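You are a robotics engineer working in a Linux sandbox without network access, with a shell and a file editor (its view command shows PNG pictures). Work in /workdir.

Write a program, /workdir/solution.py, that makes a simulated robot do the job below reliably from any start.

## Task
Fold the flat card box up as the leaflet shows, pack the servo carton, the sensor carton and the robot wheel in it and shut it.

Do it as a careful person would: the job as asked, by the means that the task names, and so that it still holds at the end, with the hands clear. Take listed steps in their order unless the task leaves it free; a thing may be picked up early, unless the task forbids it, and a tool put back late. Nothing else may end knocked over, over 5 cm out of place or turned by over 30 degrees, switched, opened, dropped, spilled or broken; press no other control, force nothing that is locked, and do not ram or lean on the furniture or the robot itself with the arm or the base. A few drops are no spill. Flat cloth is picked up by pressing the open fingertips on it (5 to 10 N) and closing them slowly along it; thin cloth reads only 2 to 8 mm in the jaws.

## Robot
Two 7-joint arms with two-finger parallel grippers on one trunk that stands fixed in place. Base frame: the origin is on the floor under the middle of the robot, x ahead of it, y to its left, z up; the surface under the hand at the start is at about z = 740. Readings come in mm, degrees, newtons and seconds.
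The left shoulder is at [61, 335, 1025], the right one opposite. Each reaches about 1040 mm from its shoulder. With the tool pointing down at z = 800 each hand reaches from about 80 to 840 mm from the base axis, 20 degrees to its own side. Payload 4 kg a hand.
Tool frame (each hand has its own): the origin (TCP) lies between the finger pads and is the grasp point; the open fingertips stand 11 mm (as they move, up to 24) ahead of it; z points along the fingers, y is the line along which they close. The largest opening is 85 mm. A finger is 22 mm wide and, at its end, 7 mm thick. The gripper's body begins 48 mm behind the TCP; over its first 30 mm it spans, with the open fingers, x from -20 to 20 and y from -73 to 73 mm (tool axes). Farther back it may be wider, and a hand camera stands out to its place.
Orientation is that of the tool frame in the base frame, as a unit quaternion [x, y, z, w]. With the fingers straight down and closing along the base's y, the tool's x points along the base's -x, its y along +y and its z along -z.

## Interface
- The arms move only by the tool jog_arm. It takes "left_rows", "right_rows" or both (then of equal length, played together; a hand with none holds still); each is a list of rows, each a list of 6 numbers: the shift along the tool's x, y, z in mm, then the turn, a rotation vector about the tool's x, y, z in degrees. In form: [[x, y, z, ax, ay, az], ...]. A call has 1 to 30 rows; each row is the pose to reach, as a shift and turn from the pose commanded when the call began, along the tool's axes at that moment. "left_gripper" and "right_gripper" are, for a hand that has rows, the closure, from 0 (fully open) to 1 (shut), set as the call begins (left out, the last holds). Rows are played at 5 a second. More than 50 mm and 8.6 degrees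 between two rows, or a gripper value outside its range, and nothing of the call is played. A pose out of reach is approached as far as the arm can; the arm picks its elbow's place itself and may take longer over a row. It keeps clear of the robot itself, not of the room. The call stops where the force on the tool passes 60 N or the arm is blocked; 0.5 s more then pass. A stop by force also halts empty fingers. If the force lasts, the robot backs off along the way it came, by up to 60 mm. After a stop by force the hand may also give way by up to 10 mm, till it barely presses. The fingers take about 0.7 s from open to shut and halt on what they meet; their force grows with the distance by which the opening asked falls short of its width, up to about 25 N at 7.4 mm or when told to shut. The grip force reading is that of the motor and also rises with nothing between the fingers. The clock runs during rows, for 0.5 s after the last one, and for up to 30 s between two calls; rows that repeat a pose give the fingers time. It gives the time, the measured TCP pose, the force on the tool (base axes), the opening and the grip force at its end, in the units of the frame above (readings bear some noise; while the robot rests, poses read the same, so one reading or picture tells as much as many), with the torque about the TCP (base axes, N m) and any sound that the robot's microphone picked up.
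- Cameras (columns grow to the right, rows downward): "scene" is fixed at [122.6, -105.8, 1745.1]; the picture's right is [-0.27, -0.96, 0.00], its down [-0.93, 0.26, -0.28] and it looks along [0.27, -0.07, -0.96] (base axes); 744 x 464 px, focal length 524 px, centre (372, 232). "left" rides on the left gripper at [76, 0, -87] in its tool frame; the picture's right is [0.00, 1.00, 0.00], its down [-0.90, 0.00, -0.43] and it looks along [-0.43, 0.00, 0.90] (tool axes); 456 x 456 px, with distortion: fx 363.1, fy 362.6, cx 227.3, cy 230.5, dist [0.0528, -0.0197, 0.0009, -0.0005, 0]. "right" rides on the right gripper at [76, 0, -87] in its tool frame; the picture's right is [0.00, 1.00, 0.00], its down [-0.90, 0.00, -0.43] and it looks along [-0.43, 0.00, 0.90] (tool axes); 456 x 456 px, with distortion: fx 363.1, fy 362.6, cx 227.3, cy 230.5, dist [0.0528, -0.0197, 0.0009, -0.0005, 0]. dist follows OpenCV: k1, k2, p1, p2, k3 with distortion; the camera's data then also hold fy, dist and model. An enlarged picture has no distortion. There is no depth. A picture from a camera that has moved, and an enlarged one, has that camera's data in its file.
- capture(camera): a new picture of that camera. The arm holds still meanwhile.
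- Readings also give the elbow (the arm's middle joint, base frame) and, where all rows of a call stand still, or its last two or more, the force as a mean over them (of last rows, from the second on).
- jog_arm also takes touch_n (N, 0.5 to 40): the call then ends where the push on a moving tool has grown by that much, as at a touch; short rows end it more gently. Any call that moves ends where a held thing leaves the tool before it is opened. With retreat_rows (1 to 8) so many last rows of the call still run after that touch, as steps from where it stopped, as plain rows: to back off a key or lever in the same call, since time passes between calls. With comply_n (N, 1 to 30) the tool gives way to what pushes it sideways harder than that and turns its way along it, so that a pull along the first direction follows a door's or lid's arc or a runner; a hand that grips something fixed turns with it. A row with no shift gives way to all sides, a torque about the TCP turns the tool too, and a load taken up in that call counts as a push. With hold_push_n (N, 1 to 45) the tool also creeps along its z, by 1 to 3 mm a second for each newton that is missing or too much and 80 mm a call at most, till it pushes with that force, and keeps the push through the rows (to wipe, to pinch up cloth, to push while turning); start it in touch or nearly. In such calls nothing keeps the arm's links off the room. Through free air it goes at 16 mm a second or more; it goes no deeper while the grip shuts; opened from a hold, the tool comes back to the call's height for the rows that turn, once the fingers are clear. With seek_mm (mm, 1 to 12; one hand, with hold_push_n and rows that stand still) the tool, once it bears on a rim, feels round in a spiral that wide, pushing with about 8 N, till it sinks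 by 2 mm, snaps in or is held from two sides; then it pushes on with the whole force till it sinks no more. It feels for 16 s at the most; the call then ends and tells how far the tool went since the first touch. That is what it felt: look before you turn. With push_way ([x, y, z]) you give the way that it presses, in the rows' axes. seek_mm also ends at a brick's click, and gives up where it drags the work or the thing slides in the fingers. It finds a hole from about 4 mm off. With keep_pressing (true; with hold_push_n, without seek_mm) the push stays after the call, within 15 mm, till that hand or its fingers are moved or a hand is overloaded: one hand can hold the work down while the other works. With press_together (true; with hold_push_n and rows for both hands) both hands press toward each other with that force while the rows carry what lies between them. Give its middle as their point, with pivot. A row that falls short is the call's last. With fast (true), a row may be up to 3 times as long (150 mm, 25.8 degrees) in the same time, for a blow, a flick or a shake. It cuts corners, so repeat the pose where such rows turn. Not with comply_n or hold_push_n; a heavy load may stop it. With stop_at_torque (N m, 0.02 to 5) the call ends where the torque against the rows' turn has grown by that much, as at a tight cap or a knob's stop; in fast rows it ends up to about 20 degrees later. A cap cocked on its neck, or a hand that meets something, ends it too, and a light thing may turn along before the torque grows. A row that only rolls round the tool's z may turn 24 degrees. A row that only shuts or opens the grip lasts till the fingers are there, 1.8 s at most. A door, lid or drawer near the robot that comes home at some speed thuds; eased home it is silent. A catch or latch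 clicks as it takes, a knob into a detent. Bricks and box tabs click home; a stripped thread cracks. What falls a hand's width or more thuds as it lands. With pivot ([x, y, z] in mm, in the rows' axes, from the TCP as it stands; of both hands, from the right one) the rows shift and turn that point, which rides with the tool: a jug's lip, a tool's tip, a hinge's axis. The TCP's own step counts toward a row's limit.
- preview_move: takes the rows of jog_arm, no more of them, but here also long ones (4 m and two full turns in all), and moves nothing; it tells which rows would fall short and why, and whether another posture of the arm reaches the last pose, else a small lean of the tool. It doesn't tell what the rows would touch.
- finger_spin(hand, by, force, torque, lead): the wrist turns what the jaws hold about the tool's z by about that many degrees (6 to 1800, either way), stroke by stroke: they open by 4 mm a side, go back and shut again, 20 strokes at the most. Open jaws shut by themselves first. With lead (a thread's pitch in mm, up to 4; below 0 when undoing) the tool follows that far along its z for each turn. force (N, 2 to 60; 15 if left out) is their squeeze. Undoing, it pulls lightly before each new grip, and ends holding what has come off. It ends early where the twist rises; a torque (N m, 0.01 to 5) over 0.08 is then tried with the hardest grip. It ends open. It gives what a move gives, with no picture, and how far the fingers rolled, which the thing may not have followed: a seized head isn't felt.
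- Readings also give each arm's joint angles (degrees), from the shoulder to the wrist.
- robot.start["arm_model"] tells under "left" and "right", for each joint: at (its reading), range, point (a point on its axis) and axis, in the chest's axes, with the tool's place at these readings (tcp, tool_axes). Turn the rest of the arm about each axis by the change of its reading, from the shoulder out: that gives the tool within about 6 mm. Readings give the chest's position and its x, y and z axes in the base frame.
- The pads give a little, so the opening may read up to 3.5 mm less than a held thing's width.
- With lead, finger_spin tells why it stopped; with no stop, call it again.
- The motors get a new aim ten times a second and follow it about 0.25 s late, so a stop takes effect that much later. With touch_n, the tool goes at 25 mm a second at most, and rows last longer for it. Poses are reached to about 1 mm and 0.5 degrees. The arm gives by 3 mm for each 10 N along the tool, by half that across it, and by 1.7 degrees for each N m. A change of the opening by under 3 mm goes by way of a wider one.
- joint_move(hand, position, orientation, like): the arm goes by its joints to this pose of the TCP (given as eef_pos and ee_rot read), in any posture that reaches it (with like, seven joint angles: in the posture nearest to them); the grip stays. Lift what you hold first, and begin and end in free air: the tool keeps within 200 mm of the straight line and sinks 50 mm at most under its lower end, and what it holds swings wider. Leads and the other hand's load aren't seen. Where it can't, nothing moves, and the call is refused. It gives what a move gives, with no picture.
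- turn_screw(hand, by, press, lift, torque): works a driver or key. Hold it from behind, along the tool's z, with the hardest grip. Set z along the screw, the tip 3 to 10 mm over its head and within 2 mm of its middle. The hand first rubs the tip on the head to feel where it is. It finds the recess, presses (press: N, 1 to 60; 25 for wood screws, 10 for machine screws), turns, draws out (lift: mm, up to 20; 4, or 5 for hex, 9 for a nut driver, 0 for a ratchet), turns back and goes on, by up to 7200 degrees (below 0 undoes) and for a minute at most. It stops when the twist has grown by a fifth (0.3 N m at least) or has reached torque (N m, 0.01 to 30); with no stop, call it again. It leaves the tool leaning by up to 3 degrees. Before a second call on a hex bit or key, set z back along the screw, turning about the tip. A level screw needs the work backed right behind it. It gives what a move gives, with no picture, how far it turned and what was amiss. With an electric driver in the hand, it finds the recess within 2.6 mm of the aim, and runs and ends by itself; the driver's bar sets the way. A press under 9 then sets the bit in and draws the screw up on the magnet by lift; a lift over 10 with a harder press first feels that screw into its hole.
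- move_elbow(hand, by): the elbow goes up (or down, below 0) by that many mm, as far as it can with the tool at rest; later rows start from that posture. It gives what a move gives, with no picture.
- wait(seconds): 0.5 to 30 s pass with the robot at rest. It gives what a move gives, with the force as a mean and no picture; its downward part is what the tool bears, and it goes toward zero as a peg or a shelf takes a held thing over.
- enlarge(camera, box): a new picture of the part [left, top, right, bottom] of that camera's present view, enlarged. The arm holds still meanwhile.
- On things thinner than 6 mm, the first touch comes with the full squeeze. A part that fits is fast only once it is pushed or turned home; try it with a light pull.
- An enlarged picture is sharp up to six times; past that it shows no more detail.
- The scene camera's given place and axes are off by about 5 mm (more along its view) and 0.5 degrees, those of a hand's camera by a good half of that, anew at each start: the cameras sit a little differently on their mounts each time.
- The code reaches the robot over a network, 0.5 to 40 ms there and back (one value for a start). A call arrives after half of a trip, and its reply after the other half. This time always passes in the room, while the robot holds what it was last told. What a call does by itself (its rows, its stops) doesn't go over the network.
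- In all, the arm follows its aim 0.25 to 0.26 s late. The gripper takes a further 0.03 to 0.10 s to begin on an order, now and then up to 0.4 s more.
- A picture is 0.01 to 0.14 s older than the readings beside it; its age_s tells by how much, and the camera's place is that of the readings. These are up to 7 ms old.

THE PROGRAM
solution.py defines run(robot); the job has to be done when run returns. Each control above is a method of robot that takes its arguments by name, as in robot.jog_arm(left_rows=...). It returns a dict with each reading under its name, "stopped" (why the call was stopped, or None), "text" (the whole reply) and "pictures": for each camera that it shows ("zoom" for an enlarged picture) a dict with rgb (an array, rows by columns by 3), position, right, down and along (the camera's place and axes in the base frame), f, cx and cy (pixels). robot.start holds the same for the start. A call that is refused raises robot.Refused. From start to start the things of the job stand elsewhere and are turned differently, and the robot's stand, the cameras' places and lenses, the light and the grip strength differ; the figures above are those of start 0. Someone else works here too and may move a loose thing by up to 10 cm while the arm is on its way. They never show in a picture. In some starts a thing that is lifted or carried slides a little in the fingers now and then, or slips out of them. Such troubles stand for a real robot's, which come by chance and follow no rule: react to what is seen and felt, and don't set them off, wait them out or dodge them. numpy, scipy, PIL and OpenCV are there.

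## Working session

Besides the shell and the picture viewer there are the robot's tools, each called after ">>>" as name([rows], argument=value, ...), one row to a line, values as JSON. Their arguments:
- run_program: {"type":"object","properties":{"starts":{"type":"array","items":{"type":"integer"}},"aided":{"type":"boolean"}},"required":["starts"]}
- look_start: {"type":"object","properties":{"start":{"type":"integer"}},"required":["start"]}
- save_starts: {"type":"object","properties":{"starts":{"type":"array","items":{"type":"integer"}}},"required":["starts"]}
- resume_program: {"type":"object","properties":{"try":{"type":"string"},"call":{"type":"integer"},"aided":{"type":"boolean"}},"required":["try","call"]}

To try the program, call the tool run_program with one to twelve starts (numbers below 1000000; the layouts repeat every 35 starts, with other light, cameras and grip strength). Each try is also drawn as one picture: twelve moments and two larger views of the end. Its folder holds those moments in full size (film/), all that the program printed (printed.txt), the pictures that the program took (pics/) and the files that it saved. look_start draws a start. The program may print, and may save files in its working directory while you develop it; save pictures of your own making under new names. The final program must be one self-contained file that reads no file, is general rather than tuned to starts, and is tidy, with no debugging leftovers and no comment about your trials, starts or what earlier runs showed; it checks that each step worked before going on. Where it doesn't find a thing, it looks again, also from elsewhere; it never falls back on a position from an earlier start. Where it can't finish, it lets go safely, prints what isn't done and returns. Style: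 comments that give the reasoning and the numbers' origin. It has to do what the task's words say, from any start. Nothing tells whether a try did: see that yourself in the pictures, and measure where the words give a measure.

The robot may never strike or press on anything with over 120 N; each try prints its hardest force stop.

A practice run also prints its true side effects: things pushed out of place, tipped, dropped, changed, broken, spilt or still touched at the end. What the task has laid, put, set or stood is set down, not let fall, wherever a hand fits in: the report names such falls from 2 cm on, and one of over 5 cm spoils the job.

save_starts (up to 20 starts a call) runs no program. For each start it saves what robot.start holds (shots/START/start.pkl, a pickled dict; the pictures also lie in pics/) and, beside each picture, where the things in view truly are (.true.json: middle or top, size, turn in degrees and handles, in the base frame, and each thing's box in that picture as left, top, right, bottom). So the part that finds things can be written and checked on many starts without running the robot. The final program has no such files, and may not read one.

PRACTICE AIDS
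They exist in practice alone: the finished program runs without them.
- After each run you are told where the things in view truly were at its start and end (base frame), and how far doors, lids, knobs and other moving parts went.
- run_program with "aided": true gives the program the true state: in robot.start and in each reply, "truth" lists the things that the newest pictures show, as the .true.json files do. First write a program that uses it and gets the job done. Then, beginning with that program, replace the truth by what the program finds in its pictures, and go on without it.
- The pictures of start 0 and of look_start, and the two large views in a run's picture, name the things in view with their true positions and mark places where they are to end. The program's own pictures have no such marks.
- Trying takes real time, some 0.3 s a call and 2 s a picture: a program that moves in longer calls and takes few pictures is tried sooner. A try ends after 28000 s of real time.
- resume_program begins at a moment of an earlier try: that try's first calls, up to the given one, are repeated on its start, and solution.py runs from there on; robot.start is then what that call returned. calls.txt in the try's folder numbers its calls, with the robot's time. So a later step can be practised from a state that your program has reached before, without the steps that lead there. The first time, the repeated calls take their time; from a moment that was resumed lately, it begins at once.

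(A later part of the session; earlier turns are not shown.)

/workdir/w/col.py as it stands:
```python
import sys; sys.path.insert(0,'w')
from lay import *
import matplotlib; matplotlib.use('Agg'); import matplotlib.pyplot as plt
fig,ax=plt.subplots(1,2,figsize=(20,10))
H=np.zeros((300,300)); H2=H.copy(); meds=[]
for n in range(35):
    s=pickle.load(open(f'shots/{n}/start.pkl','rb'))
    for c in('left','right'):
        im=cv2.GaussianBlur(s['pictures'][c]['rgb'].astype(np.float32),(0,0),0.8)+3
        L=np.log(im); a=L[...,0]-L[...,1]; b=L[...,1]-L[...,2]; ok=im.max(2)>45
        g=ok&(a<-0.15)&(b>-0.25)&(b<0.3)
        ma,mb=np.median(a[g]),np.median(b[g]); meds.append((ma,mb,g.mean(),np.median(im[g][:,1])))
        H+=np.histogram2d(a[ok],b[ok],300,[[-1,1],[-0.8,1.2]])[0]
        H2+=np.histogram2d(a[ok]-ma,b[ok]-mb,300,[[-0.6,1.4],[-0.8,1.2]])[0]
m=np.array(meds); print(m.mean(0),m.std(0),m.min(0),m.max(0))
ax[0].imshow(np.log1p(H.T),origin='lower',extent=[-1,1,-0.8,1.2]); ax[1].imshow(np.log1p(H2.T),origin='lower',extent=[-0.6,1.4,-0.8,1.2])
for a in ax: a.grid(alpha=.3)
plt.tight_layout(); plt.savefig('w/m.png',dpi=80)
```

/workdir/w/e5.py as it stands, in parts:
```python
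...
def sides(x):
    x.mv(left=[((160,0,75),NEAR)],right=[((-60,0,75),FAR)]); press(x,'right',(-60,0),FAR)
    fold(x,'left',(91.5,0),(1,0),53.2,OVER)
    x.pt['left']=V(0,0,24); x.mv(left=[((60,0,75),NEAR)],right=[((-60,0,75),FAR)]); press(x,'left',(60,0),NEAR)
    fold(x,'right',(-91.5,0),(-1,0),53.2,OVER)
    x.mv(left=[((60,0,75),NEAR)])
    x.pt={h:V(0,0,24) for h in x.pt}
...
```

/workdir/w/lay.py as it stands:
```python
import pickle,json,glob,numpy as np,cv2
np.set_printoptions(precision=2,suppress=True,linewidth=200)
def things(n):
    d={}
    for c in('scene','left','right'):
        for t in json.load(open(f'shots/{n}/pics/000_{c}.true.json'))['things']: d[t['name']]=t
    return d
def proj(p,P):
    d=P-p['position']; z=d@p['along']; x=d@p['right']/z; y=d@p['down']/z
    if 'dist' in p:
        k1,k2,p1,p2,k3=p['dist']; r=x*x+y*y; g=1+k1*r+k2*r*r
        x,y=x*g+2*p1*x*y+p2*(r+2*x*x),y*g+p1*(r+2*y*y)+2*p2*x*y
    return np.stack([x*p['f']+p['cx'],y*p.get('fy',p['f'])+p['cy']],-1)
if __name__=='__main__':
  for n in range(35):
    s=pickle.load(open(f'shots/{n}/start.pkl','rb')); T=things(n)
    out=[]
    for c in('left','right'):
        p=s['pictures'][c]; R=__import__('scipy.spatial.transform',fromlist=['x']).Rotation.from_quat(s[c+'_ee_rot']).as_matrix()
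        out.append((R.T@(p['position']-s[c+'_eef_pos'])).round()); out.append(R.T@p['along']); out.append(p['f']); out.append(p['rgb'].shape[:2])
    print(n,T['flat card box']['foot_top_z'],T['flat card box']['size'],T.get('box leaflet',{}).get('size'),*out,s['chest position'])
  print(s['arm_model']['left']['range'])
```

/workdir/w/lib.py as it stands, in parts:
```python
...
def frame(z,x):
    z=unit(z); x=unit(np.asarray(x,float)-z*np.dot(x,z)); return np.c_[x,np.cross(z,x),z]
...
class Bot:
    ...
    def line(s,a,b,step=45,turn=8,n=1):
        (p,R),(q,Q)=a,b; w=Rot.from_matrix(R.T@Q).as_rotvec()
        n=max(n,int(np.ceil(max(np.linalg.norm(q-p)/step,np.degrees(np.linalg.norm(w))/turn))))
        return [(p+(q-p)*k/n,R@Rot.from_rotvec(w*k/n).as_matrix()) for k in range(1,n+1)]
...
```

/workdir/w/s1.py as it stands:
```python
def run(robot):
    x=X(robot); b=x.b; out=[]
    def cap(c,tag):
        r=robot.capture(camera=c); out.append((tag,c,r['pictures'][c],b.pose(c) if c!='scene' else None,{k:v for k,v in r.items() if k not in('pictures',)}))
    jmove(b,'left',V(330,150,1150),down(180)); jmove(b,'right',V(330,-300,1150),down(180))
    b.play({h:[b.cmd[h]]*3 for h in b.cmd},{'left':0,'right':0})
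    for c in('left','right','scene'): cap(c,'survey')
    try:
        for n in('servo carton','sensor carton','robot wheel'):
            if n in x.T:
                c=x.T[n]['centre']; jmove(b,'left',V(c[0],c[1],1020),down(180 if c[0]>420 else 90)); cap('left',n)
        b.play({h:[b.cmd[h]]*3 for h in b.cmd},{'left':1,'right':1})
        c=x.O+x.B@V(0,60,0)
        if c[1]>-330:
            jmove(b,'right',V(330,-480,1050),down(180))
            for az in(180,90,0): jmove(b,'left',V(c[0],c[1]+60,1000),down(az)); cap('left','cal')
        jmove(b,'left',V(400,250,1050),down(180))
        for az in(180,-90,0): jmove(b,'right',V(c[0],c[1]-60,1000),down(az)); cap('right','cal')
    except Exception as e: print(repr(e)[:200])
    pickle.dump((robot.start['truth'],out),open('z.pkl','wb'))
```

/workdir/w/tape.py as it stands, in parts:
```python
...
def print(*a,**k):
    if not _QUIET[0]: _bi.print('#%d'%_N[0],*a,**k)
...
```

View /workdir/w/m.png

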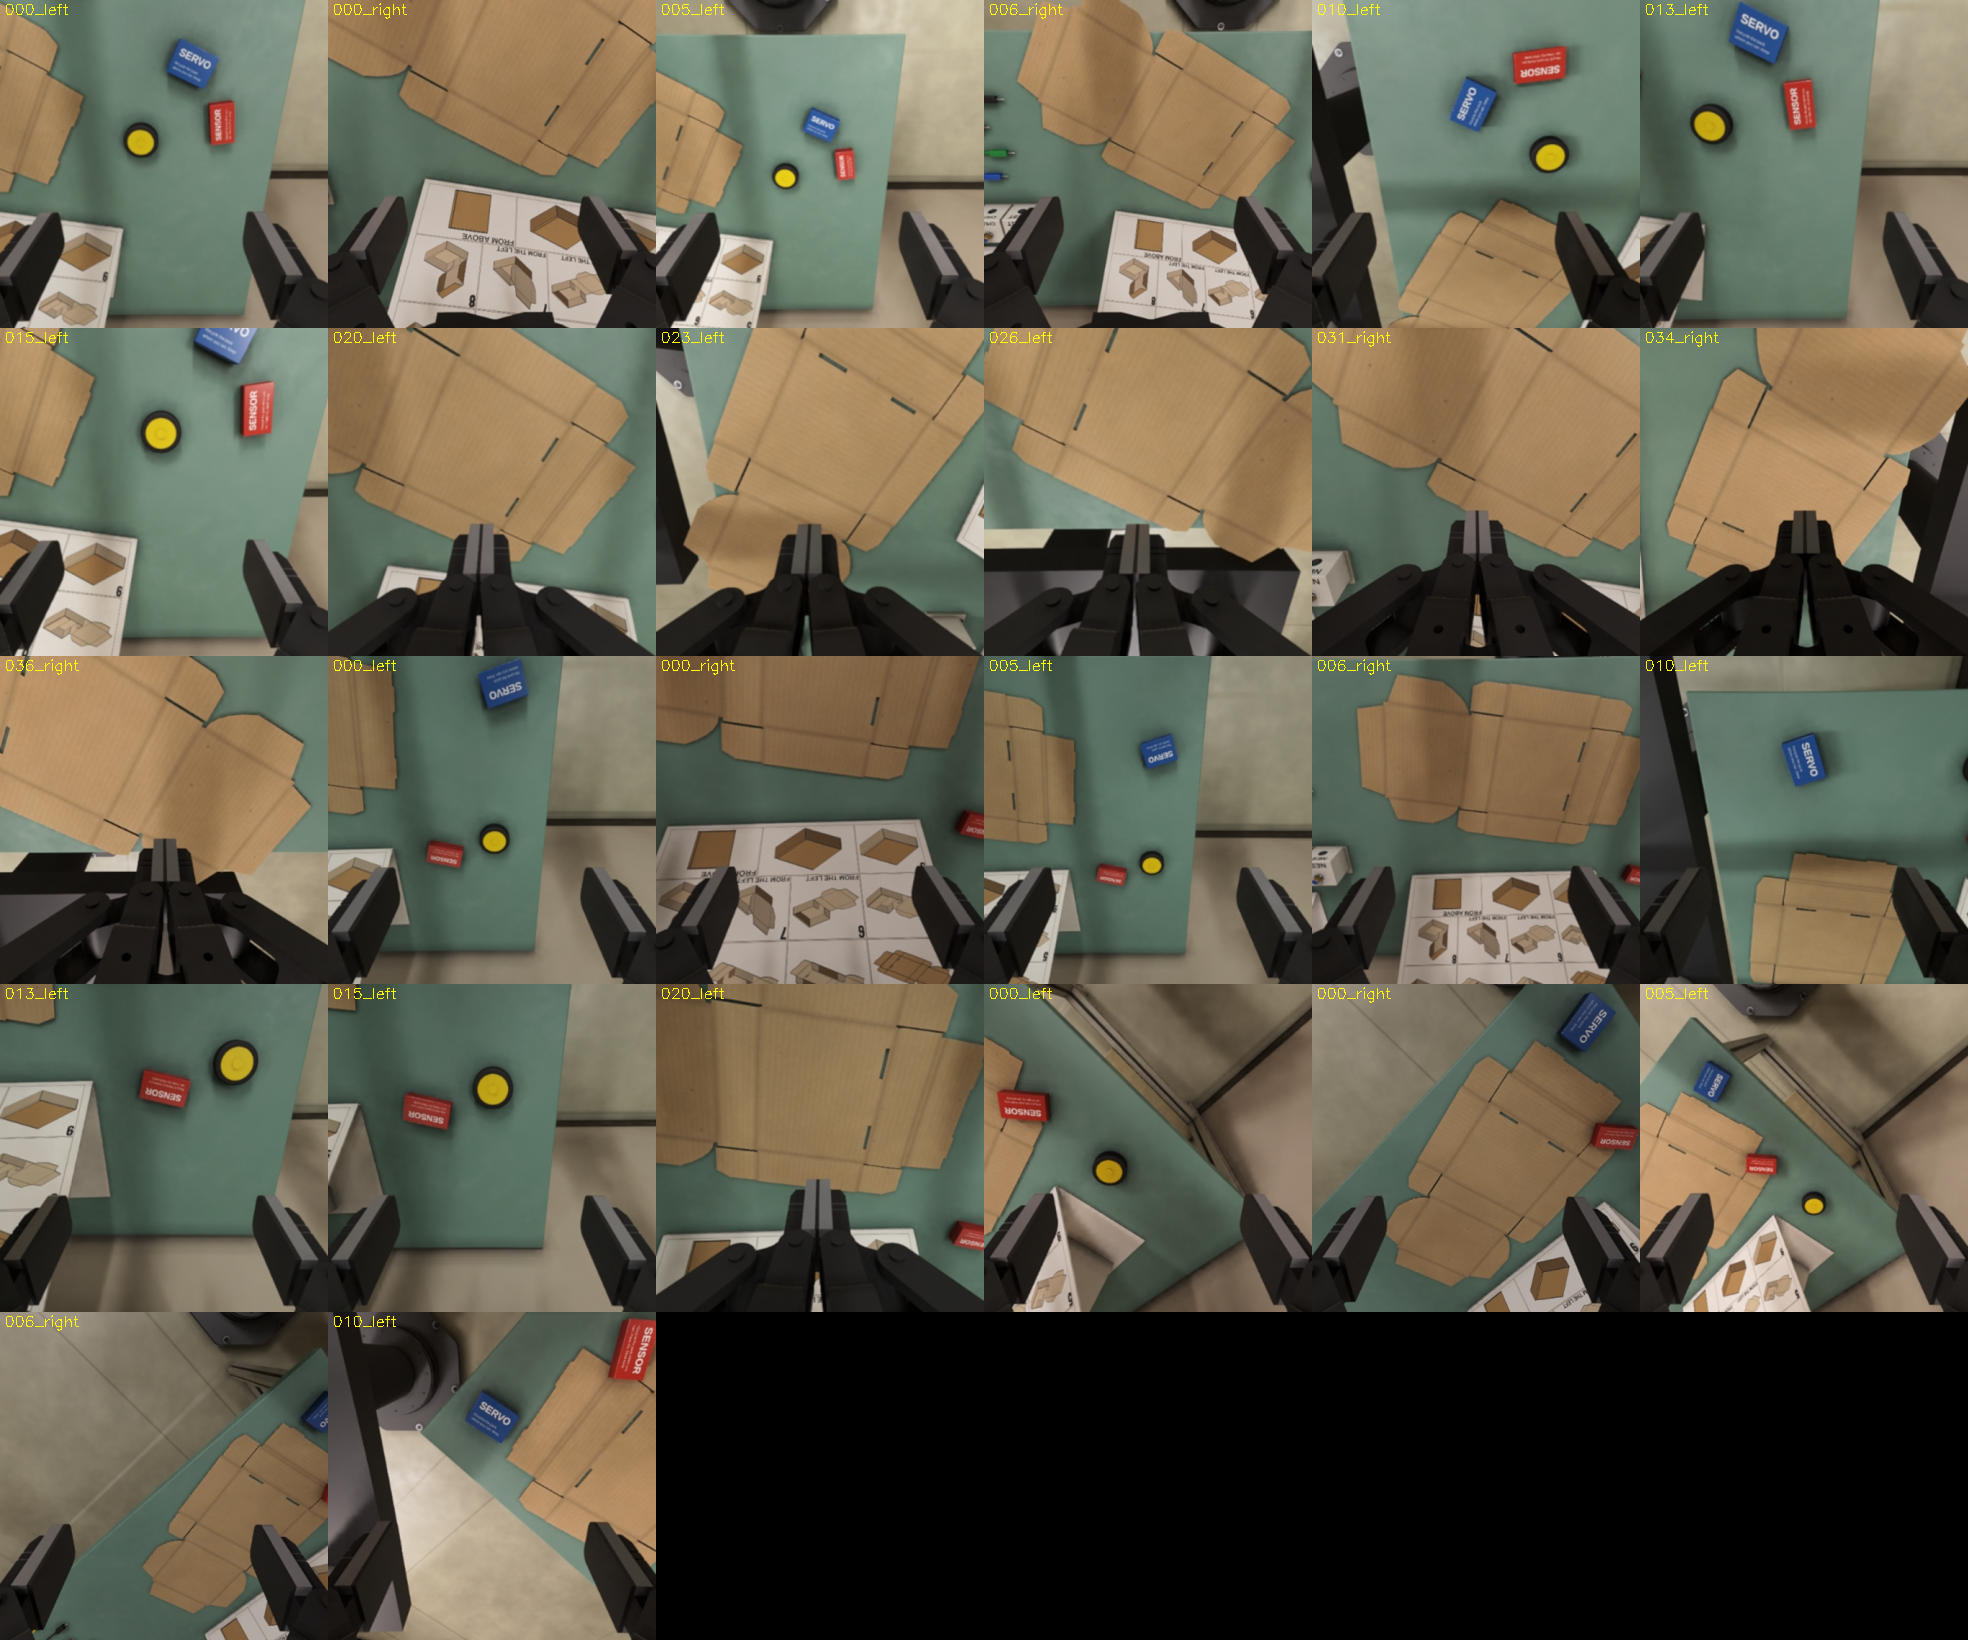

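```bash
cd /workdir; python3 - <<'E'
s=open('w/col.py').read()
s=s.replace("import matplotlib; matplotlib.use('Agg'); import matplotlib.pyplot as plt\nfig,ax=plt.subplots(1,2,figsize=(20,10))\n","")
s=s[:s.index("ax[0]")]+'''
def draw(H,x0,y0):
    g=np.log1p(H.T)[::-1]; im=cv2.resize(cv2.applyColorMap((g/g.max()*255).astype(np.uint8),cv2.COLORMAP_INFERNO),(600,600))
    for k in np.arange(0,2.01,0.2):
        u=int(k*300); cv2.line(im,(u,0),(u,600),(70,70,70)); cv2.putText(im,'%.1f'%(x0+k),(u,595),0,0.4,(255,255,255)); cv2.line(im,(0,600-u),(600,600-u),(70,70,70)); cv2.putText(im,'%.1f'%(y0+k),(0,600-u),0,0.4,(255,255,255))
    return im
cv2.imwrite('w/m.png',np.hstack([draw(H,-1,-.8),draw(H2,-.6,-.8)]))
'''
open('w/col.py','w').write(s)
E
python3 w/col.py
```

```text
[ nan  nan 0.28  nan] [ nan  nan 0.13  nan] [nan nan  0. nan] [ nan  nan 0.54  nan]
numpy/_core/fromnumeric.py:3860: RuntimeWarning: Mean of empty slice.
  return _methods._mean(a, axis=axis, dtype=dtype,
numpy/_core/_methods.py:144: RuntimeWarning: invalid value encountered in divide
  ret = ret.dtype.type(ret / rcount)
```

View /workdir/w/m.png

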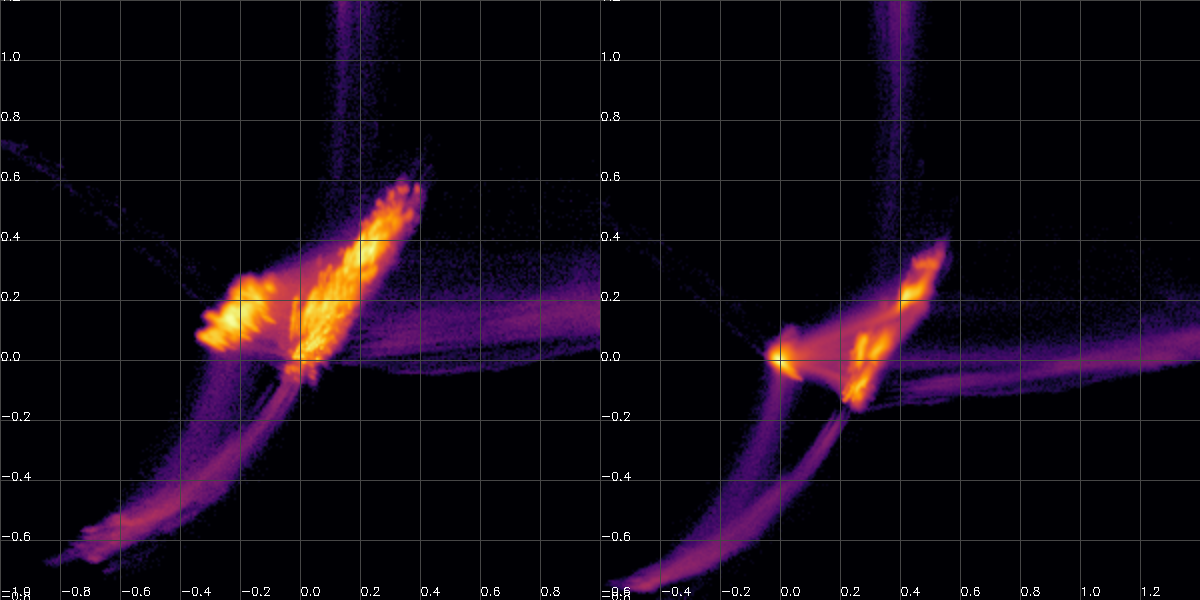

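```bash
mkdir -p /workdir/p && cd /workdir && cat > p/a_head.py <<'E'
"""Fold a flat card mailer box, pack two cartons and a wheel in it, and shut the lid.

The job goes like this:
  1. Look over the table, set aside the parts that are in the way, and slide the flat blank to a
     place where both arms reach all of it.
  2. Fold it in the leaflet's order. One shut gripper pins the card down while the other works as
     a finger. Card springs back to a little over half of the angle it was bent to, so a panel that
     has to stand upright by itself is first bent nearly flat the other way.
  3. Pack the three parts, swing the lid over, tuck its flap in and press it shut.

Lengths are in mm, angles in degrees, forces in N. The box frame has its origin on the table under
the middle of the box's floor; x runs across the blank, y toward the lid, z up. At the working
place +x is the side near the robot, the left hand has the front end and the right hand the lid.
"""
import cv2
import numpy as np
from scipy.optimize import least_squares
from scipy.spatial.transform import Rotation

TABLE_Z = 740.0  # height of the table top, from the task
CARD = 3.0       # thickness of the card; the creases hinge in its middle


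class Trouble(Exception):
    """A step did not work and there is no way left to mend it."""


# ---------------------------------------------------------------- small geometry

def vec(*values):
    return np.array(values, float)


def heading(degrees):
    """Cosine and sine of an angle, as a vector."""
    return vec(np.cos(np.radians(degrees)), np.sin(np.radians(degrees)))


def wrap(degrees):
    return (degrees + 180.0) % 360.0 - 180.0


def turn(axis, degrees):
    """Rotation matrix about an axis."""
    axis = np.asarray(axis, float)
    return cv2.Rodrigues(axis / np.linalg.norm(axis) * np.radians(degrees))[0]


def placed(points, pose):
    """Points (x, y) of a thing's own frame, for the thing lying at pose (x, y, yaw)."""
    c, s = heading(pose[2])
    return np.asarray(points, float) @ np.array([[c, s], [-s, c]]) + pose[:2]


def rectangle(x0, x1, y0, y1):
    return np.array([(x0, y0), (x1, y0), (x1, y1), (x0, y1)], float)


def filled(shape, polygons):
    """Mask of polygons given in pixels, drawn to a sixteenth of a pixel."""
    mask = np.zeros(shape, np.uint8)
    for polygon in polygons:
        cv2.fillPoly(mask, [np.round(np.clip(polygon, -4000, 4000) * 16).astype(np.int32)], 1, shift=4)
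    return mask


E
cat > p/b_model.py <<'E'
# ---------------------------------------------------------------- the box and the parts

# Creases and edges of the blank in the box frame, measured on top views of it.
HALF_WIDTH = 91.5   # floor's middle to the side creases
HALF_DEPTH = 81.5   # floor's middle to the front and back creases
WALL = 53.2         # height of a wall, crease to crease
EAR_CREASE = 78.2
FRONT_EDGE = 192.0  # floor's middle to the inner wall's free edge, between its tabs
LID_CREASE = HALF_DEPTH + WALL
LID_HALF_WIDTH = 87.3
FLAP_CREASE = 287.7
WING = 44.4         # crease to free edge
FLAP = 44.8


def blank_panels():
    """name: (parent, a point of the crease, the way from there to the free edge, outline)."""
    def mirrored(half):
        return np.array(half + [(-x, y) for x, y in half[::-1]], float)

    side = np.array([(91.5, -78.5), (144.7, -78.5), (144.7, 78.5), (91.5, 78.5)])
    ear = np.array([(94.5, 78.2), (142.5, 78.2), (142.5, 118), (132.5, 137.7), (94.5, 137.7)])
    wing = np.array([(87.3, 141), (96, 142.5), (105, 148.5), (114, 158), (123, 172), (131.7, 190),
                     (131.7, 264), (87.3, 281)])
    panels = {
        "floor": (None, None, None, mirrored([(91.5, -81.5), (91.5, 81.5)])),
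        "front wall": ("floor", (0, -HALF_DEPTH), (0, -1), mirrored([(92.7, -81.5), (92.7, -134.7)])),
        "wall top": ("front wall", (0, -134.7), (0, -1), mirrored([(88.5, -134.7), (88.5, -141.4)])),
        "inner wall": ("wall top", (0, -141.4), (0, -1), mirrored(
            [(88.5, -141.4), (85.5, -192), (67, -192), (66, -195), (34, -195), (33, -192)])),
        "back wall": ("floor", (0, HALF_DEPTH), (0, 1), mirrored([(91.5, 81.5), (91.5, 134.7)])),
        "lid": ("back wall", (0, LID_CREASE), (0, 1), mirrored([(87.3, 134.7), (87.3, 287.7)])),
        "flap": ("lid", (0, FLAP_CREASE), (0, 1), mirrored([(82.3, 287.7), (70.5, 332.5)])),
    }
    for name, sx in (("near", 1), ("far", -1)):
        panels[f"{name} side"] = ("floor", (sx * HALF_WIDTH, 0), (sx, 0), side * (sx, 1))
        panels[f"{name} wing"] = ("lid", (sx * LID_HALF_WIDTH, 0), (sx, 0), wing * (sx, 1))
        for end, sy in (("back", 1), ("front", -1)):
            panels[f"{name} {end} ear"] = (f"{name} side", (0, sy * EAR_CREASE), (0, sy), ear * (sx, sy))
    return panels


PANELS = blank_panels()
FLAT_BLANK = [outline for _, _, _, outline in PANELS.values()]

# Length, width and height of the parts, measured on pictures of them.
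PARTS = {"servo carton": (58.0, 44.0, 24.0), "sensor carton": (62.0, 36.0, 20.0),
         "robot wheel": (55.0, 55.0, 20.0)}
WHEEL = "robot wheel"
HUB_RADIUS = 20.0  # the wheel is found by its yellow hub; its tyre is as dark as a shadow


def edge_samples(outline, spacing=7.0):
    """Points along an outline, each with a second one 1 mm on and a third on the card's face."""
    rows = []
    for a, b in zip(outline, np.roll(outline, -1, axis=0)):
        length = np.linalg.norm(b - a)
        for s in np.arange(spacing / 2, length - 2, spacing):
            p, q = a + (b - a) * s / length, a + (b - a) * (s + 1) / length
            rows.append([(*p, CARD / 2), (*q, CARD / 2), (*p, CARD)])
    return np.array(rows)


EDGE_SAMPLES = {name: edge_samples(panel[3]) for name, panel in PANELS.items()}


class Box:
    """What is known of the box: its place, the angle of each crease (0 = flat), and its tilt.

    Tilt is the angle by which the whole box is rocked back about the floor's back crease.
    """

    def __init__(self, pose):
        self.state = dict.fromkeys([*PANELS, "tilt"], 0.0)
        self.state.update(x=pose[0], y=pose[1], yaw=pose[2])

    @property
    def pose(self):
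        return vec(self.state["x"], self.state["y"], self.state["yaw"])

    @property
    def origin(self):
        return vec(self.state["x"], self.state["y"], TABLE_Z)

    @property
    def axes(self):
        return turn((0, 0, 1), self.state["yaw"])

    def frames(self, changes=()):
        """For each panel the rotation and shift from the flat blank to the base frame."""
        state = {**self.state, **dict(changes)}

        def hinged(frame, point, way, angle):
            rotation, pivot = turn((way[1], -way[0], 0), angle), vec(*point, CARD / 2)
            return frame[0] @ rotation, frame[0] @ (pivot - rotation @ pivot) + frame[1]

        lying = turn((0, 0, 1), state["yaw"]), vec(state["x"], state["y"], TABLE_Z)
        frames = {"floor": hinged(lying, (0, HALF_DEPTH), (0, -1), state["tilt"])}
        for name, (parent, point, way, _) in PANELS.items():
            if parent:
                frames[name] = hinged(frames[parent], point, way, state[name])
        return frames

    def outlines(self, changes=()):
        return [np.insert(PANELS[name][3], 2, CARD / 2, axis=1) @ rotation.T + shift
                for name, (rotation, shift) in self.frames(changes).items()]

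    def edges(self, changes=()):
        return np.concatenate([EDGE_SAMPLES[name] @ rotation.T + shift
                               for name, (rotation, shift) in self.frames(changes).items()])


E
cat > p/c_see.py <<'E'
# ---------------------------------------------------------------- seeing

CELL = 4.0                    # size of a cell of the table map
MAP_CORNER = vec(-100, -900)  # the map covers all that the arms can reach ahead of the robot
MAP_SHAPE = (380, 320)        # rows run along y, columns along x
MAP_POINTS = np.dstack(np.meshgrid(np.arange(MAP_SHAPE[1]), np.arange(MAP_SHAPE[0]))) * CELL + MAP_CORNER


def on_map(polygons):
    """Mask of the map's cells under polygons of the base frame."""
    return filled(MAP_SHAPE, [(polygon[:, :2] - MAP_CORNER) / CELL for polygon in polygons]) > 0


def distance_to(mask):
    """For each cell of the map, the distance to the nearest cell of the mask."""
    return np.minimum(cv2.distanceTransform((~mask).astype(np.uint8), cv2.DIST_L2, 5), 1000) * CELL


def read_map(values, points):
    cells = np.round((np.asarray(points)[..., :2] - MAP_CORNER) / CELL).astype(int)
    return values[np.clip(cells[..., 1], 0, MAP_SHAPE[0] - 1), np.clip(cells[..., 0], 0, MAP_SHAPE[1] - 1)]


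class View:
    """One picture, freed of lens distortion and sorted by colour.

    mount is the camera's error on its mount: a shift along its own axes, then a turn about them.
    The views of a camera share that array, so they all gain when it is corrected.
    """

    def __init__(self, picture, camera, mount):
        self.camera, self.mount = camera, mount
        self.place = np.array(picture["position"], float)
        self.axes = np.array([picture["right"], picture["down"], picture["along"]], float)
        self.lens = np.array([[picture["f"], 0, picture["cx"]],
                              [0, picture.get("fy", picture["f"]), picture["cy"]], [0, 0, 1]], float)
        rgb = np.ascontiguousarray(picture["rgb"])
        if picture.get("dist") is not None:
            rgb = cv2.undistort(rgb, self.lens, np.array(picture["dist"], float))
        self.shape = rgb.shape[:2]
        self.sort_colours(cv2.GaussianBlur(rgb.astype(np.float32), (0, 0), 0.7))

    def sort_colours(self, rgb):
        # Log ratios of the channels do not change with shade, and a colour cast only shifts them,
        # so they are taken relative to the green table. Card then lies at (0.43, 0.22); white, grey
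        # and the floor have a second ratio under 0.1; the three parts lie far out on three sides.
        log = np.log(rgb + 3)
        red, green = log[..., 0] - log[..., 1], log[..., 1] - log[..., 2]
        lit = rgb.max(axis=2) > 30
        greenish = lit & (red - 0.7 * green < -0.22) & (green > -0.05) & (green < 0.35)
        seen = greenish.mean() > 0.01
        red = red - (np.median(red[greenish]) if seen else -0.22)
        green = green - (np.median(green[greenish]) if seen else 0.15)
        self.table = lit & (abs(red) < 0.13) & (abs(green) < 0.15)
        self.card = lit & (red > 0.32) & (red < 0.7) & (green > 0.12) & (green < 0.6) & (red - green < 0.33)
        self.parts = {"servo carton": lit & (green < -0.38) & (red < 0.02),
                      "sensor carton": lit & (red - green > 0.62) & (red > 0.65),
                      WHEEL: lit & (green > 0.75) & (red > 0.2) & (red < 0.6)}
        # +1 on card, -1 on the table, in between on their blurred border, 0 on anything else.
        near = np.ones((5, 5), np.uint8)
        border = lit & (cv2.dilate(self.card.astype(np.uint8), near) & cv2.dilate(self.table.astype(np.uint8), near) > 0)
        self.cardness = np.where(self.card | self.table | border, np.clip((red - 0.23) / 0.18, -1, 1), 0).astype(np.float32)

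    def pose(self, change=0.0):
        """The camera's true place and axes."""
        mount = self.mount + change
        return self.place + mount[:3] @ self.axes, cv2.Rodrigues(np.radians(mount[3:]))[0] @ self.axes

    def project(self, points, change=0.0):
        place, axes = self.pose(change)
        rays = (points - place) @ axes.T @ self.lens.T
        return rays[..., :2] / np.maximum(rays[..., 2:], 1.0)

    def cast(self, pixels, z):
        """Where the rays through these pixels meet a level plane."""
        place, axes = self.pose()
        rays = np.insert(np.asarray(pixels, float), 2, 1, axis=-1) @ np.linalg.inv(self.lens).T @ axes
        return (place + rays * (z - place[2]) / rays[..., 2:])[..., :2]

    @staticmethod
    def read(image, pixels):
        pixels = np.clip(pixels, -99, 9999).astype(np.float32)
        return cv2.remap(image.astype(np.float32), pixels[..., 0], pixels[..., 1], cv2.INTER_LINEAR)

    def from_above(self, image):
        """An image of this view laid on the map of the table."""
        return self.read(image, self.project(np.insert(MAP_POINTS, 2, TABLE_Z, axis=2)))

    def silhouette(self, outlines):
        return filled(self.shape, [self.project(outline) for outline in outlines])

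    def match_edges(self, box, reach):
        """Pair the box's expected silhouette with the card's border against the table.

        Gives the edge samples that were found, their outward normals in the picture, and how far
        along its normal each should lie. reach is how far to search, in pixels.
        """
        pixels = self.project(box.edges())
        at, along = pixels[:, 0], pixels[:, 1] - pixels[:, 0]
        normal = along[:, ::-1] * (1, -1) / (np.linalg.norm(along, axis=1, keepdims=True) + 1e-9)

        def across(image, steps):
            return self.read(image, at[:, None] + normal[:, None] * np.asarray(steps)[:, None])

        # On the silhouette there is card to one side and none for a good way to the other.
        covered = across(self.silhouette(box.outlines()), (-8, -5, -2.5, 2.5, 5, 8)) > 0.5
        outward = (covered[:, 2] & ~covered[:, 3:].any(axis=1)) * 1 - (covered[:, 3] & ~covered[:, :3].any(axis=1))
        normal = normal * outward[:, None]
        steps = np.arange(-reach - 4, reach + 5)
        profile = across(self.cardness, steps)
        inside = sum(profile[:, k:k + 2 * reach + 1] for k in (0, 1, 2)) / 3
        outside = sum(profile[:, k:k + 2 * reach + 1] for k in (6, 7, 8)) / 3
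        crossing = (inside > 0.55) & (outside < -0.55)
        best = np.argmax(np.where(crossing, 100 - abs(steps[4:-4]), 0), axis=1)
        found = np.flatnonzero(crossing.any(axis=1) & (outward != 0))
        # Within the nine pixels round a crossing, the share of card says where the border lies.
        window = np.take_along_axis(profile, best[:, None] + np.arange(9), axis=1)
        high, low = window.max(axis=1), window.min(axis=1)
        border = steps[best] - 0.5 + (window - low[:, None]).sum(axis=1) / (high - low + 1e-6)
        thickness = abs(((pixels[:, 2] - at) * normal).sum(axis=1))
        return found, normal[found], ((at * normal).sum(axis=1) + border - thickness)[found]


def fit_box(box, views, loose=(), calibrate=False):
    """Fit the box's place and the loose angles to the views; with calibrate, the mounts too.

    Gives the share of the expected silhouette's visible border that the fit explains.
    """
    names = ["x", "y", "yaw", *loose]
    cameras = sorted({view.camera for view in views}) if calibrate else []
    mounts = {view.camera: view.mount for view in views}
    # Weak priors keep what no view shows from drifting; the mounts' are the task's tolerances.
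    spread = vec(60, 60, 20, *[15] * len(loose), *[3, 3, 3, 0.3, 0.3, 0.3] * len(cameras))
    moved = np.concatenate([np.zeros(len(names))] + [mounts[camera] for camera in cameras])
    for reach in (30, 20, 12, 7, 4, 4):
        pairs = [(view, *view.match_edges(box, reach)) for view in views]

        def split(step):
            return ({name: box.state[name] + s for name, s in zip(names, step)},
                    dict(zip(cameras, step[len(names):].reshape(-1, 6))))

        def misses(step):
            changes, remount = split(step)
            points = box.edges(changes)[:, 0]
            return np.concatenate([(view.project(points[found], remount.get(view.camera, 0.0)) * normal).sum(axis=1) - goal
                                   for view, found, normal, goal in pairs])

        miss = misses(np.zeros(len(spread)))
        if len(miss) < 20:
            return 0.0
        slope = np.array([(misses(0.01 * unit) - miss) / 0.01 for unit in np.eye(len(spread))]).T
        step = np.zeros(len(spread))
        for _ in range(8):
            # Far misses are other edges and count less; neighbours err alike, hence the 0.25.
            weight = 0.25 / (1 + ((miss + slope @ step) / (reach / 4)) ** 2)
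            step = -np.linalg.solve(slope.T * weight @ slope + np.diag(spread ** -2),
                                    slope.T * weight @ miss + moved / spread ** 2)
        changes, remount = split(step)
        box.state.update(changes)
        for camera, change in remount.items():
            mounts[camera] += change
        moved += step
    close = sum(len(view.match_edges(box, 3)[0]) for view in views)
    return close / max(sum(len(view.match_edges(box, 30)[0]) for view in views), 40)


def agreement(box, views, changes=()):
    """Pixels of card less pixels of table inside the box's silhouette."""
    outlines = box.outlines(changes)
    return sum(float((view.cardness * view.silhouette(outlines)).sum()) for view in views)


def search_box(views, outlines, yaws):
    """The pose at which outlines (box frame) cover most card and least table, and that share."""
    evidence = np.clip(sum(view.from_above(view.cardness) for view in views), -1, 1)
    radius = int(350 / CELL)  # the flap's corners are farthest from the box's origin
    best = (-np.inf, None)
    for yaw in yaws:
        stamp = filled((2 * radius + 1,) * 2, [placed(o, vec(0, 0, yaw)) / CELL + radius for o in outlines])
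        score = cv2.filter2D(evidence, -1, stamp / np.float32(stamp.sum()), borderType=cv2.BORDER_CONSTANT)
        cell = np.unravel_index(np.argmax(score), MAP_SHAPE)
        if score[cell] > best[0]:
            best = (float(score[cell]), vec(*MAP_POINTS[cell], yaw))
    return best[1], best[0]


def part_corners(name, pose, size, floor):
    """Points whose hull is the coloured part of a carton or of the wheel."""
    length, width, height = size
    if name == WHEEL:
        return np.insert(HUB_RADIUS * heading(np.arange(0, 360, 10)).T + pose[:2], 2, floor + height, axis=1)
    base = placed(rectangle(-length / 2, length / 2, -width / 2, width / 2), pose)
    return np.concatenate([np.insert(base, 2, z, axis=1) for z in (floor, floor + height)])


def spot_part(view, name, floor=TABLE_Z):
    """Poses (x, y, yaw of the long side) of the blobs that fit this part, each with its misfit."""
    size = PARTS[name]
    mask = cv2.morphologyEx(view.parts[name].astype(np.uint8), cv2.MORPH_CLOSE, np.ones((7, 7), np.uint8))
    ways = heading(np.arange(0, 360, 7.5))
    spots = []
    for contour in cv2.findContours(mask, cv2.RETR_EXTERNAL, cv2.CHAIN_APPROX_SIMPLE)[0]:
        hull = cv2.convexHull(contour)[:, 0].astype(float)
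        if cv2.contourArea(contour) < 120:
            continue
        middle, (a, b), yaw = cv2.minAreaRect(view.cast(hull, floor + size[2]).astype(np.float32))
        if min(a, b) < 22 or max(a, b) > 110:  # plugs and leads have the same colours but are thin
            continue
        extent = (hull @ ways).max(axis=0) + 0.5

        def misses(pose):
            return (view.project(part_corners(name, pose, size, floor)) @ ways).max(axis=0) - extent

        fit = min((least_squares(misses, (*middle, yaw + quarter), loss="soft_l1") for quarter in (0, 90)),
                  key=lambda result: result.cost)
        pixel = np.linalg.norm(view.place - (*middle, floor)) / view.lens[0, 0]
        spots.append((fit.x, float(np.sqrt(np.mean(fit.fun ** 2)) * pixel)))
    return spots


E
cat > w/tv.py <<'E'
import sys,pickle,time,glob
exec(''.join(open(f).read() for f in sorted(glob.glob('p/[abc]_*.py'))))
np.set_printoptions(precision=1,suppress=True,linewidth=200)
if __name__=='__main__':
 for n in (4,5,17,33):
    truth,out=pickle.load(open(f'runs/043_start{n}/z.pkl','rb')); T={t['name']:t for t in truth}
    mounts={c:np.zeros(6) for c in('left','right','scene')}
    V=[(tag,View(p,c,mounts[c])) for tag,c,p,pose,r in out]
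    sv=[v for t,v in V if t=='survey']; t0=time.time()
    pose,sc=search_box(sv,FLAT_BLANK,range(-180,180,3)); b=Box(pose); tp=vec(*T['flat card box']['centre'][:2],T['flat card box']['yaw'])
    print(n,'coarse',pose-tp,round(sc,2),round(time.time()-t0,2))
    q=fit_box(b,sv[:2]); print(' fit',b.pose-tp,round(q,2),round(time.time()-t0,2))
    cal=[v for t,v in V if t=='cal']
    for v in cal:
        c=Box(b.pose); q=fit_box(c,[v]); print('   single',v.camera,c.pose-tp,round(q,2))
    if cal:
        t0=time.time(); q=fit_box(b,cal+sv[:2],calibrate=True); print(' cal',b.pose-tp,round(q,2),mounts['left'],mounts['right'],round(time.time()-t0,2))
    for v in cal+sv[:2]:
        c=Box(b.pose); q=fit_box(c,[v]); print('   single',v.camera,c.pose-tp,round(q,2))
    for tag,v in V:
        if tag=='cal' or v.camera=='right': continue
        print('  ',tag,v.camera,*[f"{name[:6]} {np.r_[p[:2]-T[name]['centre'][:2],(p[2]-T[name]['yaw']+90)%180-90]} {m:.1f};" for name in PARTS if name in T for p,m in spot_part(v,name)])
E
python3 w/tv.py
```

```text
4 coarse [-5.  0. -1.] 0.94 0.58
 fit [-2.6  0.3 -0.9] 0.86 0.62
   single left [ 0.9 -3.9  0.4] 1.0
   single left [-4.4  0.3  0.5] 1.0
   single left [-0.2  5.5  0.4] 1.0
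   single right [-8.3  2.   0.4] 0.82
   single right [-1.8 -4.3  0.2] 0.72
   single right [14.9  5.7 -1.8] 0.78
 cal [0.2 0.3 0.2] 1.0 [ 5.7 -1.7 -0.7  0.2  0.2 -0.2] [-1.5  5.1 -8.   0.4 -0.4  0. ] 0.19
   single left [0.3 0.6 0.2] 1.0
   single left [0.1 0.6 0.2] 1.0
   single left [0.4 0.8 0.2] 1.0
   single right [ 0.4 -0.   0.2] 1.0
   single right [-0.2 -0.2  0.2] 1.0
   single right [0.1 0.1 0.2] 1.0
   single left [0.4 0.9 0.2] 1.0
   single right [0.  0.1 0.2] 1.0
   survey left servo  [ 0.1  0.6 -0. ] 1.4; sensor [ 0.2  0.1 -1.4] 1.7; robot  [-1.3  0.6 -2.5] 3.2;
   survey scene sensor [ 602.4 -203.9  -76.5] 9.8; robot  [ -3.3   0.8 -77.5] 4.1;
   servo carton left servo  [-0.   0.2 -0.2] 1.6; sensor [ 0.   0.4 -0.2] 1.0; robot  [-0.4  1.6 71.3] 2.4;
   sensor carton left servo  [0.4 0.9 0.4] 1.1; sensor [ 0.6  0.1 -0.6] 1.1; robot  [ -0.6   0.5 -34.4] 2.4;
   robot wheel left servo  [16.5 -6.7  4.4] 14.8; sensor [0.9 0.4 1.6] 2.1; robot  [ -0.4   0.6 -24.5] 1.8;
5 coarse [ 5. -2.  2.] 0.92 0.58
 fit [-3.1 -2.1  0.2] 1.0 0.63
   single left [ 0.4 -5.3  0.4] 1.0
   single left [-3.6 -0.3  0.5] 1.0
   single left [0.7 4.2 0.6] 1.0
   single right [-2.4 -1.1  0.5] 0.99
   single right [ 0.7 -3.4  0.4] 1.0
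   single right [ 2.9 -0.5  0.5] 1.0
 cal [ 0.2 -0.3  0.4] 1.0 [ 3.5 -0.3 -1.4  0.  -0.  -0.1] [-0.5  1.7  2.4  0.1 -0.1 -0.1] 0.18
   single left [ 0.4 -0.6  0.4] 1.0
   single left [ 0.2 -0.   0.4] 1.0
   single left [0.3 0.1 0.4] 1.0
   single right [ 0.4 -0.2  0.4] 0.99
   single right [ 0.2 -0.7  0.4] 1.0
   single right [ 0.  -0.4  0.4] 1.0
   single left [0.3 0.3 0.5] 1.0
   single right [-0.  -0.8  0.4] 1.0
   survey left servo  [ 0.5 -0.  -0.5] 1.3; sensor [0.8 0.3 0.7] 0.9; robot  [-0.6 -0.8 64.9] 3.5;
   survey scene servo  [11.6 23.9  2.4] 1.7; sensor [14.3 25.   3.9] 1.2; sensor [-200.8  478.2  -12.7] 13.6; sensor [847.3 116.2  54.2] 6.4;
   servo carton left servo  [-0.1 -0.5 -0.7] 1.1; sensor [ 0.4 -0.  -0.1] 0.9;
   sensor carton left servo  [-1.  -1.1 -0.1] 1.9; sensor [ 0.6  0.1 -0.4] 0.9; robot  [ 0.3 -0.3 73.7] 2.3;
   robot wheel left robot  [  0.4  -0.6 -68.9] 2.1;
17 coarse [ 3.  4. -1.] 0.93 0.56
 fit [1.4 1.8 0.5] 1.0 0.61
   single left [0.  1.6 0.1] 1.0
   single left [-0.3 -0.7  0.1] 1.0
   single left [-1.3  0.4  0. ] 1.0
   single right [-0.   2.4  0.4] 1.0
   single right [-4.5  2.6  0.4] 1.0
   single right [-2.4  0.2 -0.2] 1.0
 cal [-0.8  0.   0. ] 1.0 [ 1.6 -1.3  1.4  0.1  0.3  0. ] [-3.  -1.2 -5.5 -0.1 -0.1 -0.2] 0.18
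   single left [-0.6  0.2  0.1] 1.0
   single left [-0.9 -0.2  0. ] 1.0
   single left [-0.5  0.3 -0. ] 1.0
   single right [-1.2 -0.5  0.1] 1.0
   single right [-0.9 -0.2  0. ] 1.0
   single right [-0.7 -0.4 -0. ] 1.0
   single left [-0.4  0.9  0.2] 1.0
   single right [-0.7 -0.2  0. ] 1.0
   survey left servo  [-0.4 -0.1  0.3] 1.2; sensor [-1.1  0.3  0.7] 1.7; robot  [ -2.1   0.4 -23.8] 3.2;
   survey scene servo  [ 2.3 13.9 -1.4] 3.1; sensor [ 2.3 11.   0.1] 1.9; sensor [-404.1  344.3  -71.5] 11.3; sensor [537.8 263.7  -7.3] 6.1; robot  [  1.3   8.9 -48.5] 3.3;
   servo carton left servo  [-0.4 -0.2  0.5] 1.3;
   sensor carton left sensor [-0.2  0.1  0.3] 0.9; robot  [-0.1  0.5 24.2] 1.6;
   robot wheel left sensor [-0.1  0.2  0. ] 0.9; robot  [-0.3  0.4 21.8] 1.9;
33 coarse [ 1. -2. -1.] 0.95 0.56
 fit [2.2 1.  0.2] 1.0 0.6
   single left [0.2 0.5 0.1] 1.0
   single right [3.  1.2 0.2] 1.0
   survey left servo  [ 0.4 -0.6  0.4] 1.7; sensor [ 2.9 -0.1  0.9] 1.1; robot  [  0.8  -0.1 -71.8] 3.5;
   survey scene servo  [-11.1  -5.5   2.6] 2.9; sensor [-8.4 -2.2 -0.4] 1.1; sensor [473.4 361.8  36.9] 6.9; sensor [-654.3  179.3  -36. ] 13.0; robot  [ -7.7  -3.6 -52.9] 4.0;
   servo carton left servo  [ 0.9 -1.   0. ] 1.4; sensor [ 3.4 -0.1  1.4] 2.3;
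   sensor carton left sensor [1.5 1.5 0.5] 0.5; robot  [  0.5   1.  -27.5] 2.6;
   robot wheel left sensor [3.4 1.  6.8] 3.3; robot  [ 0.2  0.7 44.1] 2.1;
```

```bash
cd /workdir; cat > w/geo.py <<'E'
exec(open('w/tv.py').read().split("if __name__")[0])
sys.path.insert(0,'w'); from lay import things
G={}
for n in range(35):
    s=pickle.load(open(f'shots/{n}/start.pkl','rb')); T=things(n)
    V=[View(p,c,np.zeros(6)) for c,p in s['pictures'].items()]
    tab=np.any([v.from_above(v.table)>0.5 for v in V],axis=0)
    tab=cv2.morphologyEx(tab.astype(np.uint8),cv2.MORPH_OPEN,np.ones((5,5),np.uint8))>0
    card=np.any([v.from_above(v.card)>0.5 for v in V],axis=0)
    P=MAP_POINTS[tab]; Q=P[(P[:,1]>-500)]
    pose,sc=search_box(V,FLAT_BLANK,range(-180,180,3)); bx=T['flat card box']; tp=vec(*bx['centre'][:2],bx['yaw'])
    lf=T.get('box leaflet'); 
    tl=V[[v.camera for v in V].index('left')]; L=MAP_POINTS[tl.from_above(tl.table)>0.9]
    foot=''
    # foot line: first non-table, non-card cell going out along x
    for y in (100,0,-100,-200,-300):
        r=int((y-MAP_CORNER[1])/CELL); ok=tab[r]|on_map([placed(o,tp) for o in FLAT_BLANK])[r]
        ok=np.convolve(ok,np.ones(5),'same')>0
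        x=[MAP_POINTS[r,c,0]-8 for c in range(160,300) if not ok[c:c+22].any()]; foot+=' %4d'%(x[0] if x else 0)
    its=[T[k]['centre'][:2] if k in T else None for k in PARTS]
    print(n,'edge %d left %d far %d'%(np.percentile(Q[:,0],0.1),np.percentile(L[:,1],99.9) if len(L) else 0,np.percentile(L[:,0],99.9) if len(L) else 0),'foot',foot,'box',tp,'err',np.r_[pose[:2]-tp[:2],wrap(pose[2]-tp[2])],'%.2f'%sc,lf and (lf['centre'][:2],lf['yaw']))
E
python3 w/geo.py
```

```text
0 edge 192 left 192 far 888 foot   892  648  644  640  640 box [ 427. -271.  162.] err [ 1. -9.  0.] 0.91 None
1 edge 196 left 144 far 880 foot   888  888  888  616  624 box [ 333. -264. -166.] err [-1. -4.  1.] 0.90 ([721.0, -331.0], -86.0)
2 edge 192 left 200 far 896 foot   900  592  600  608  616 box [ 425. -216. -177.] err [-1. -8.  0.] 0.97 ([697.0, -174.0], -86.0)
3 edge 240 left 344 far 936 foot   940  640  640  644  648 box [ 402. -114. -161.] err [-2.  2. -1.] 0.96 ([738.0, -193.0], -88.0)
4 edge 244 left 292 far 936 foot   940  688  660  644  628 box [ 425. -212.  151.] err [-1.  0. -1.] 0.91 ([746.0, -185.0], -100.0)
5 edge 252 left 240 far 932 foot   676  672  668  660  960 box [ 447. -262.  -14.] err [13. 14.  2.] 0.89 None
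6 edge 252 left 352 far 936 foot   948  664  652  640  620 box [ 381.   18. -162.] err [3. 6. 0.] 0.96 None
7 edge 288 left 244 far 1000 foot  1000  684  700  712  724 box [ 489. -164.  154.] err [-5.  8. -1.] 0.95 None
8 edge 196 left 296 far 888 foot   628  628  624  624  888 box [ 405. -168.  160.] err [ 3.  4. -1.] 0.89 ([720.0, -66.0], -91.0)
9 edge 336 left 200 far 1024 foot  1028  764  780  784  788 box [ 516. -115.  140.] err [-4. -1.  1.] 0.97 None
10 edge 192 left 248 far 880 foot   612  612  608  608  608 box [ 328. -124.  179.] err [-4. -8.  1.] 0.95 ([704.0, -106.0], -90.0)
11 edge 248 left 204 far 940 foot   944  944  668  664  660 box [ 394. -170. -155.] err [ 2. -6.  2.] 0.92 ([751.0, -271.0], -93.0)
12 edge 224 left 344 far 932 foot   936  680  656  620  596 box [ 436.  -72. -179.] err [-4.  0. -1.] 0.93 ([729.0, -201.0], -102.0)
13 edge 280 left 244 far 952 foot   956  952  732  728  728 box [ 454. -193.  159.] err [-6.  9.  0.] 0.93 None
14 edge 192 left 248 far 888 foot   908  904  628  624  620 box [ 378. -155. -165.] err [ 6. -9.  0.] 0.97 ([708.0, -274.0], -92.0)
15 edge 296 left 248 far 992 foot   996  712  704  700  692 box [ 457.  -47. -155.] err [-1.  3. -1.] 0.92 None
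16 edge 192 left 200 far 884 foot   892  892  612  608  604 box [ 387. -158. -172.] err [ 1.  6. -2.] 0.95 ([700.0, -286.0], -92.0)
17 edge 196 left 248 far 884 foot   892  888  616  620  624 box [ 385. -188.  172.] err [ 3.  8. -1.] 0.93 ([713.0, -240.0], -88.0)
18 edge 248 left 300 far 936 foot   944  676  660  644  628 box [ 410. -134.  160.] err [ 6. -2. -1.] 0.96 ([732.0, -207.0], -100.0)
19 edge 352 left 196 far 960 foot  1048  800  792  784  776 box [ 523. -181.  144.] err [ 1. -3.  0.] 0.96 None
20 edge 240 left 144 far 940 foot   940  944  660  668  672 box [ 444. -343. -175.] err [-4.  3.  1.] 0.90 ([768.0, -292.0], -85.0)
21 edge 192 left 292 far 884 foot   892  632  628  620  616 box [ 338.  -15. -170.] err [-6. -5.  2.] 0.95 ([722.0, -146.0], -93.0)
22 edge 196 left 248 far 896 foot   900  640  612  608  592 box [ 452. -126.  167.] err [  0. -10.   1.] 0.96 ([701.0, -165.0], -99.0)
23 edge 296 left 196 far 972 foot  1008  976  672  652  676 box [ 512. -260.   13.] err [ 0.  4. -1.] 0.93 None
24 edge 240 left 252 far 944 foot   948  676  664  660  656 box [ 413. -130.  155.] err [-5. -6.  1.] 0.95 ([755.0, -167.0], -93.0)
25 edge 240 left 252 far 944 foot   948  944  684  668  664 box [ 417.  -66. -146.] err [-1. -2.  2.] 0.95 None
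26 edge 244 left 148 far 920 foot   944  924  680  680  668 box [ 466. -268.  155.] err [-2. -4.  1.] 0.96 None
27 edge 292 left 248 far 980 foot   984  980  720  712  704 box [ 430. -108.  178.] err [-2. 12. -1.] 0.95 None
28 edge 300 left 252 far 988 foot   996  748  736  736  732 box [ 574. -144.  170.] err [ 6.  0. -2.] 0.94 None
29 edge 248 left 300 far 940 foot   944  636  636  636  620 box [ 409. -100. -161.] err [ 3. -4.  2.] 0.96 ([724.0, -170.0], -90.0)
30 edge 228 left 248 far 936 foot   936  936  648  652  652 box [ 449. -192.  171.] err [-9.  8.  0.] 0.96 ([740.0, -283.0], -88.0)
31 edge 208 left 244 far 896 foot   896  896  640  640  640 box [ 428. -207.  158.] err [12. -9.  1.] 0.93 ([715.0, -274.0], -90.0)
32 edge 248 left 248 far 936 foot   664  660  652  648  676 box [ 464. -193.  174.] err [ 4. -3.  0.] 0.96 ([746.0, -85.0], -94.0)
33 edge 308 left 408 far 988 foot   676  764  884    0    0 box [ 579. -106. -122.] err [ 1. -2. -1.] 0.96 None
34 edge 340 left 204 far 940 foot  1036 1036 1036  776  768 box [ 484. -118.  172.] err [ 0. -2. -1.] 0.97 None
```

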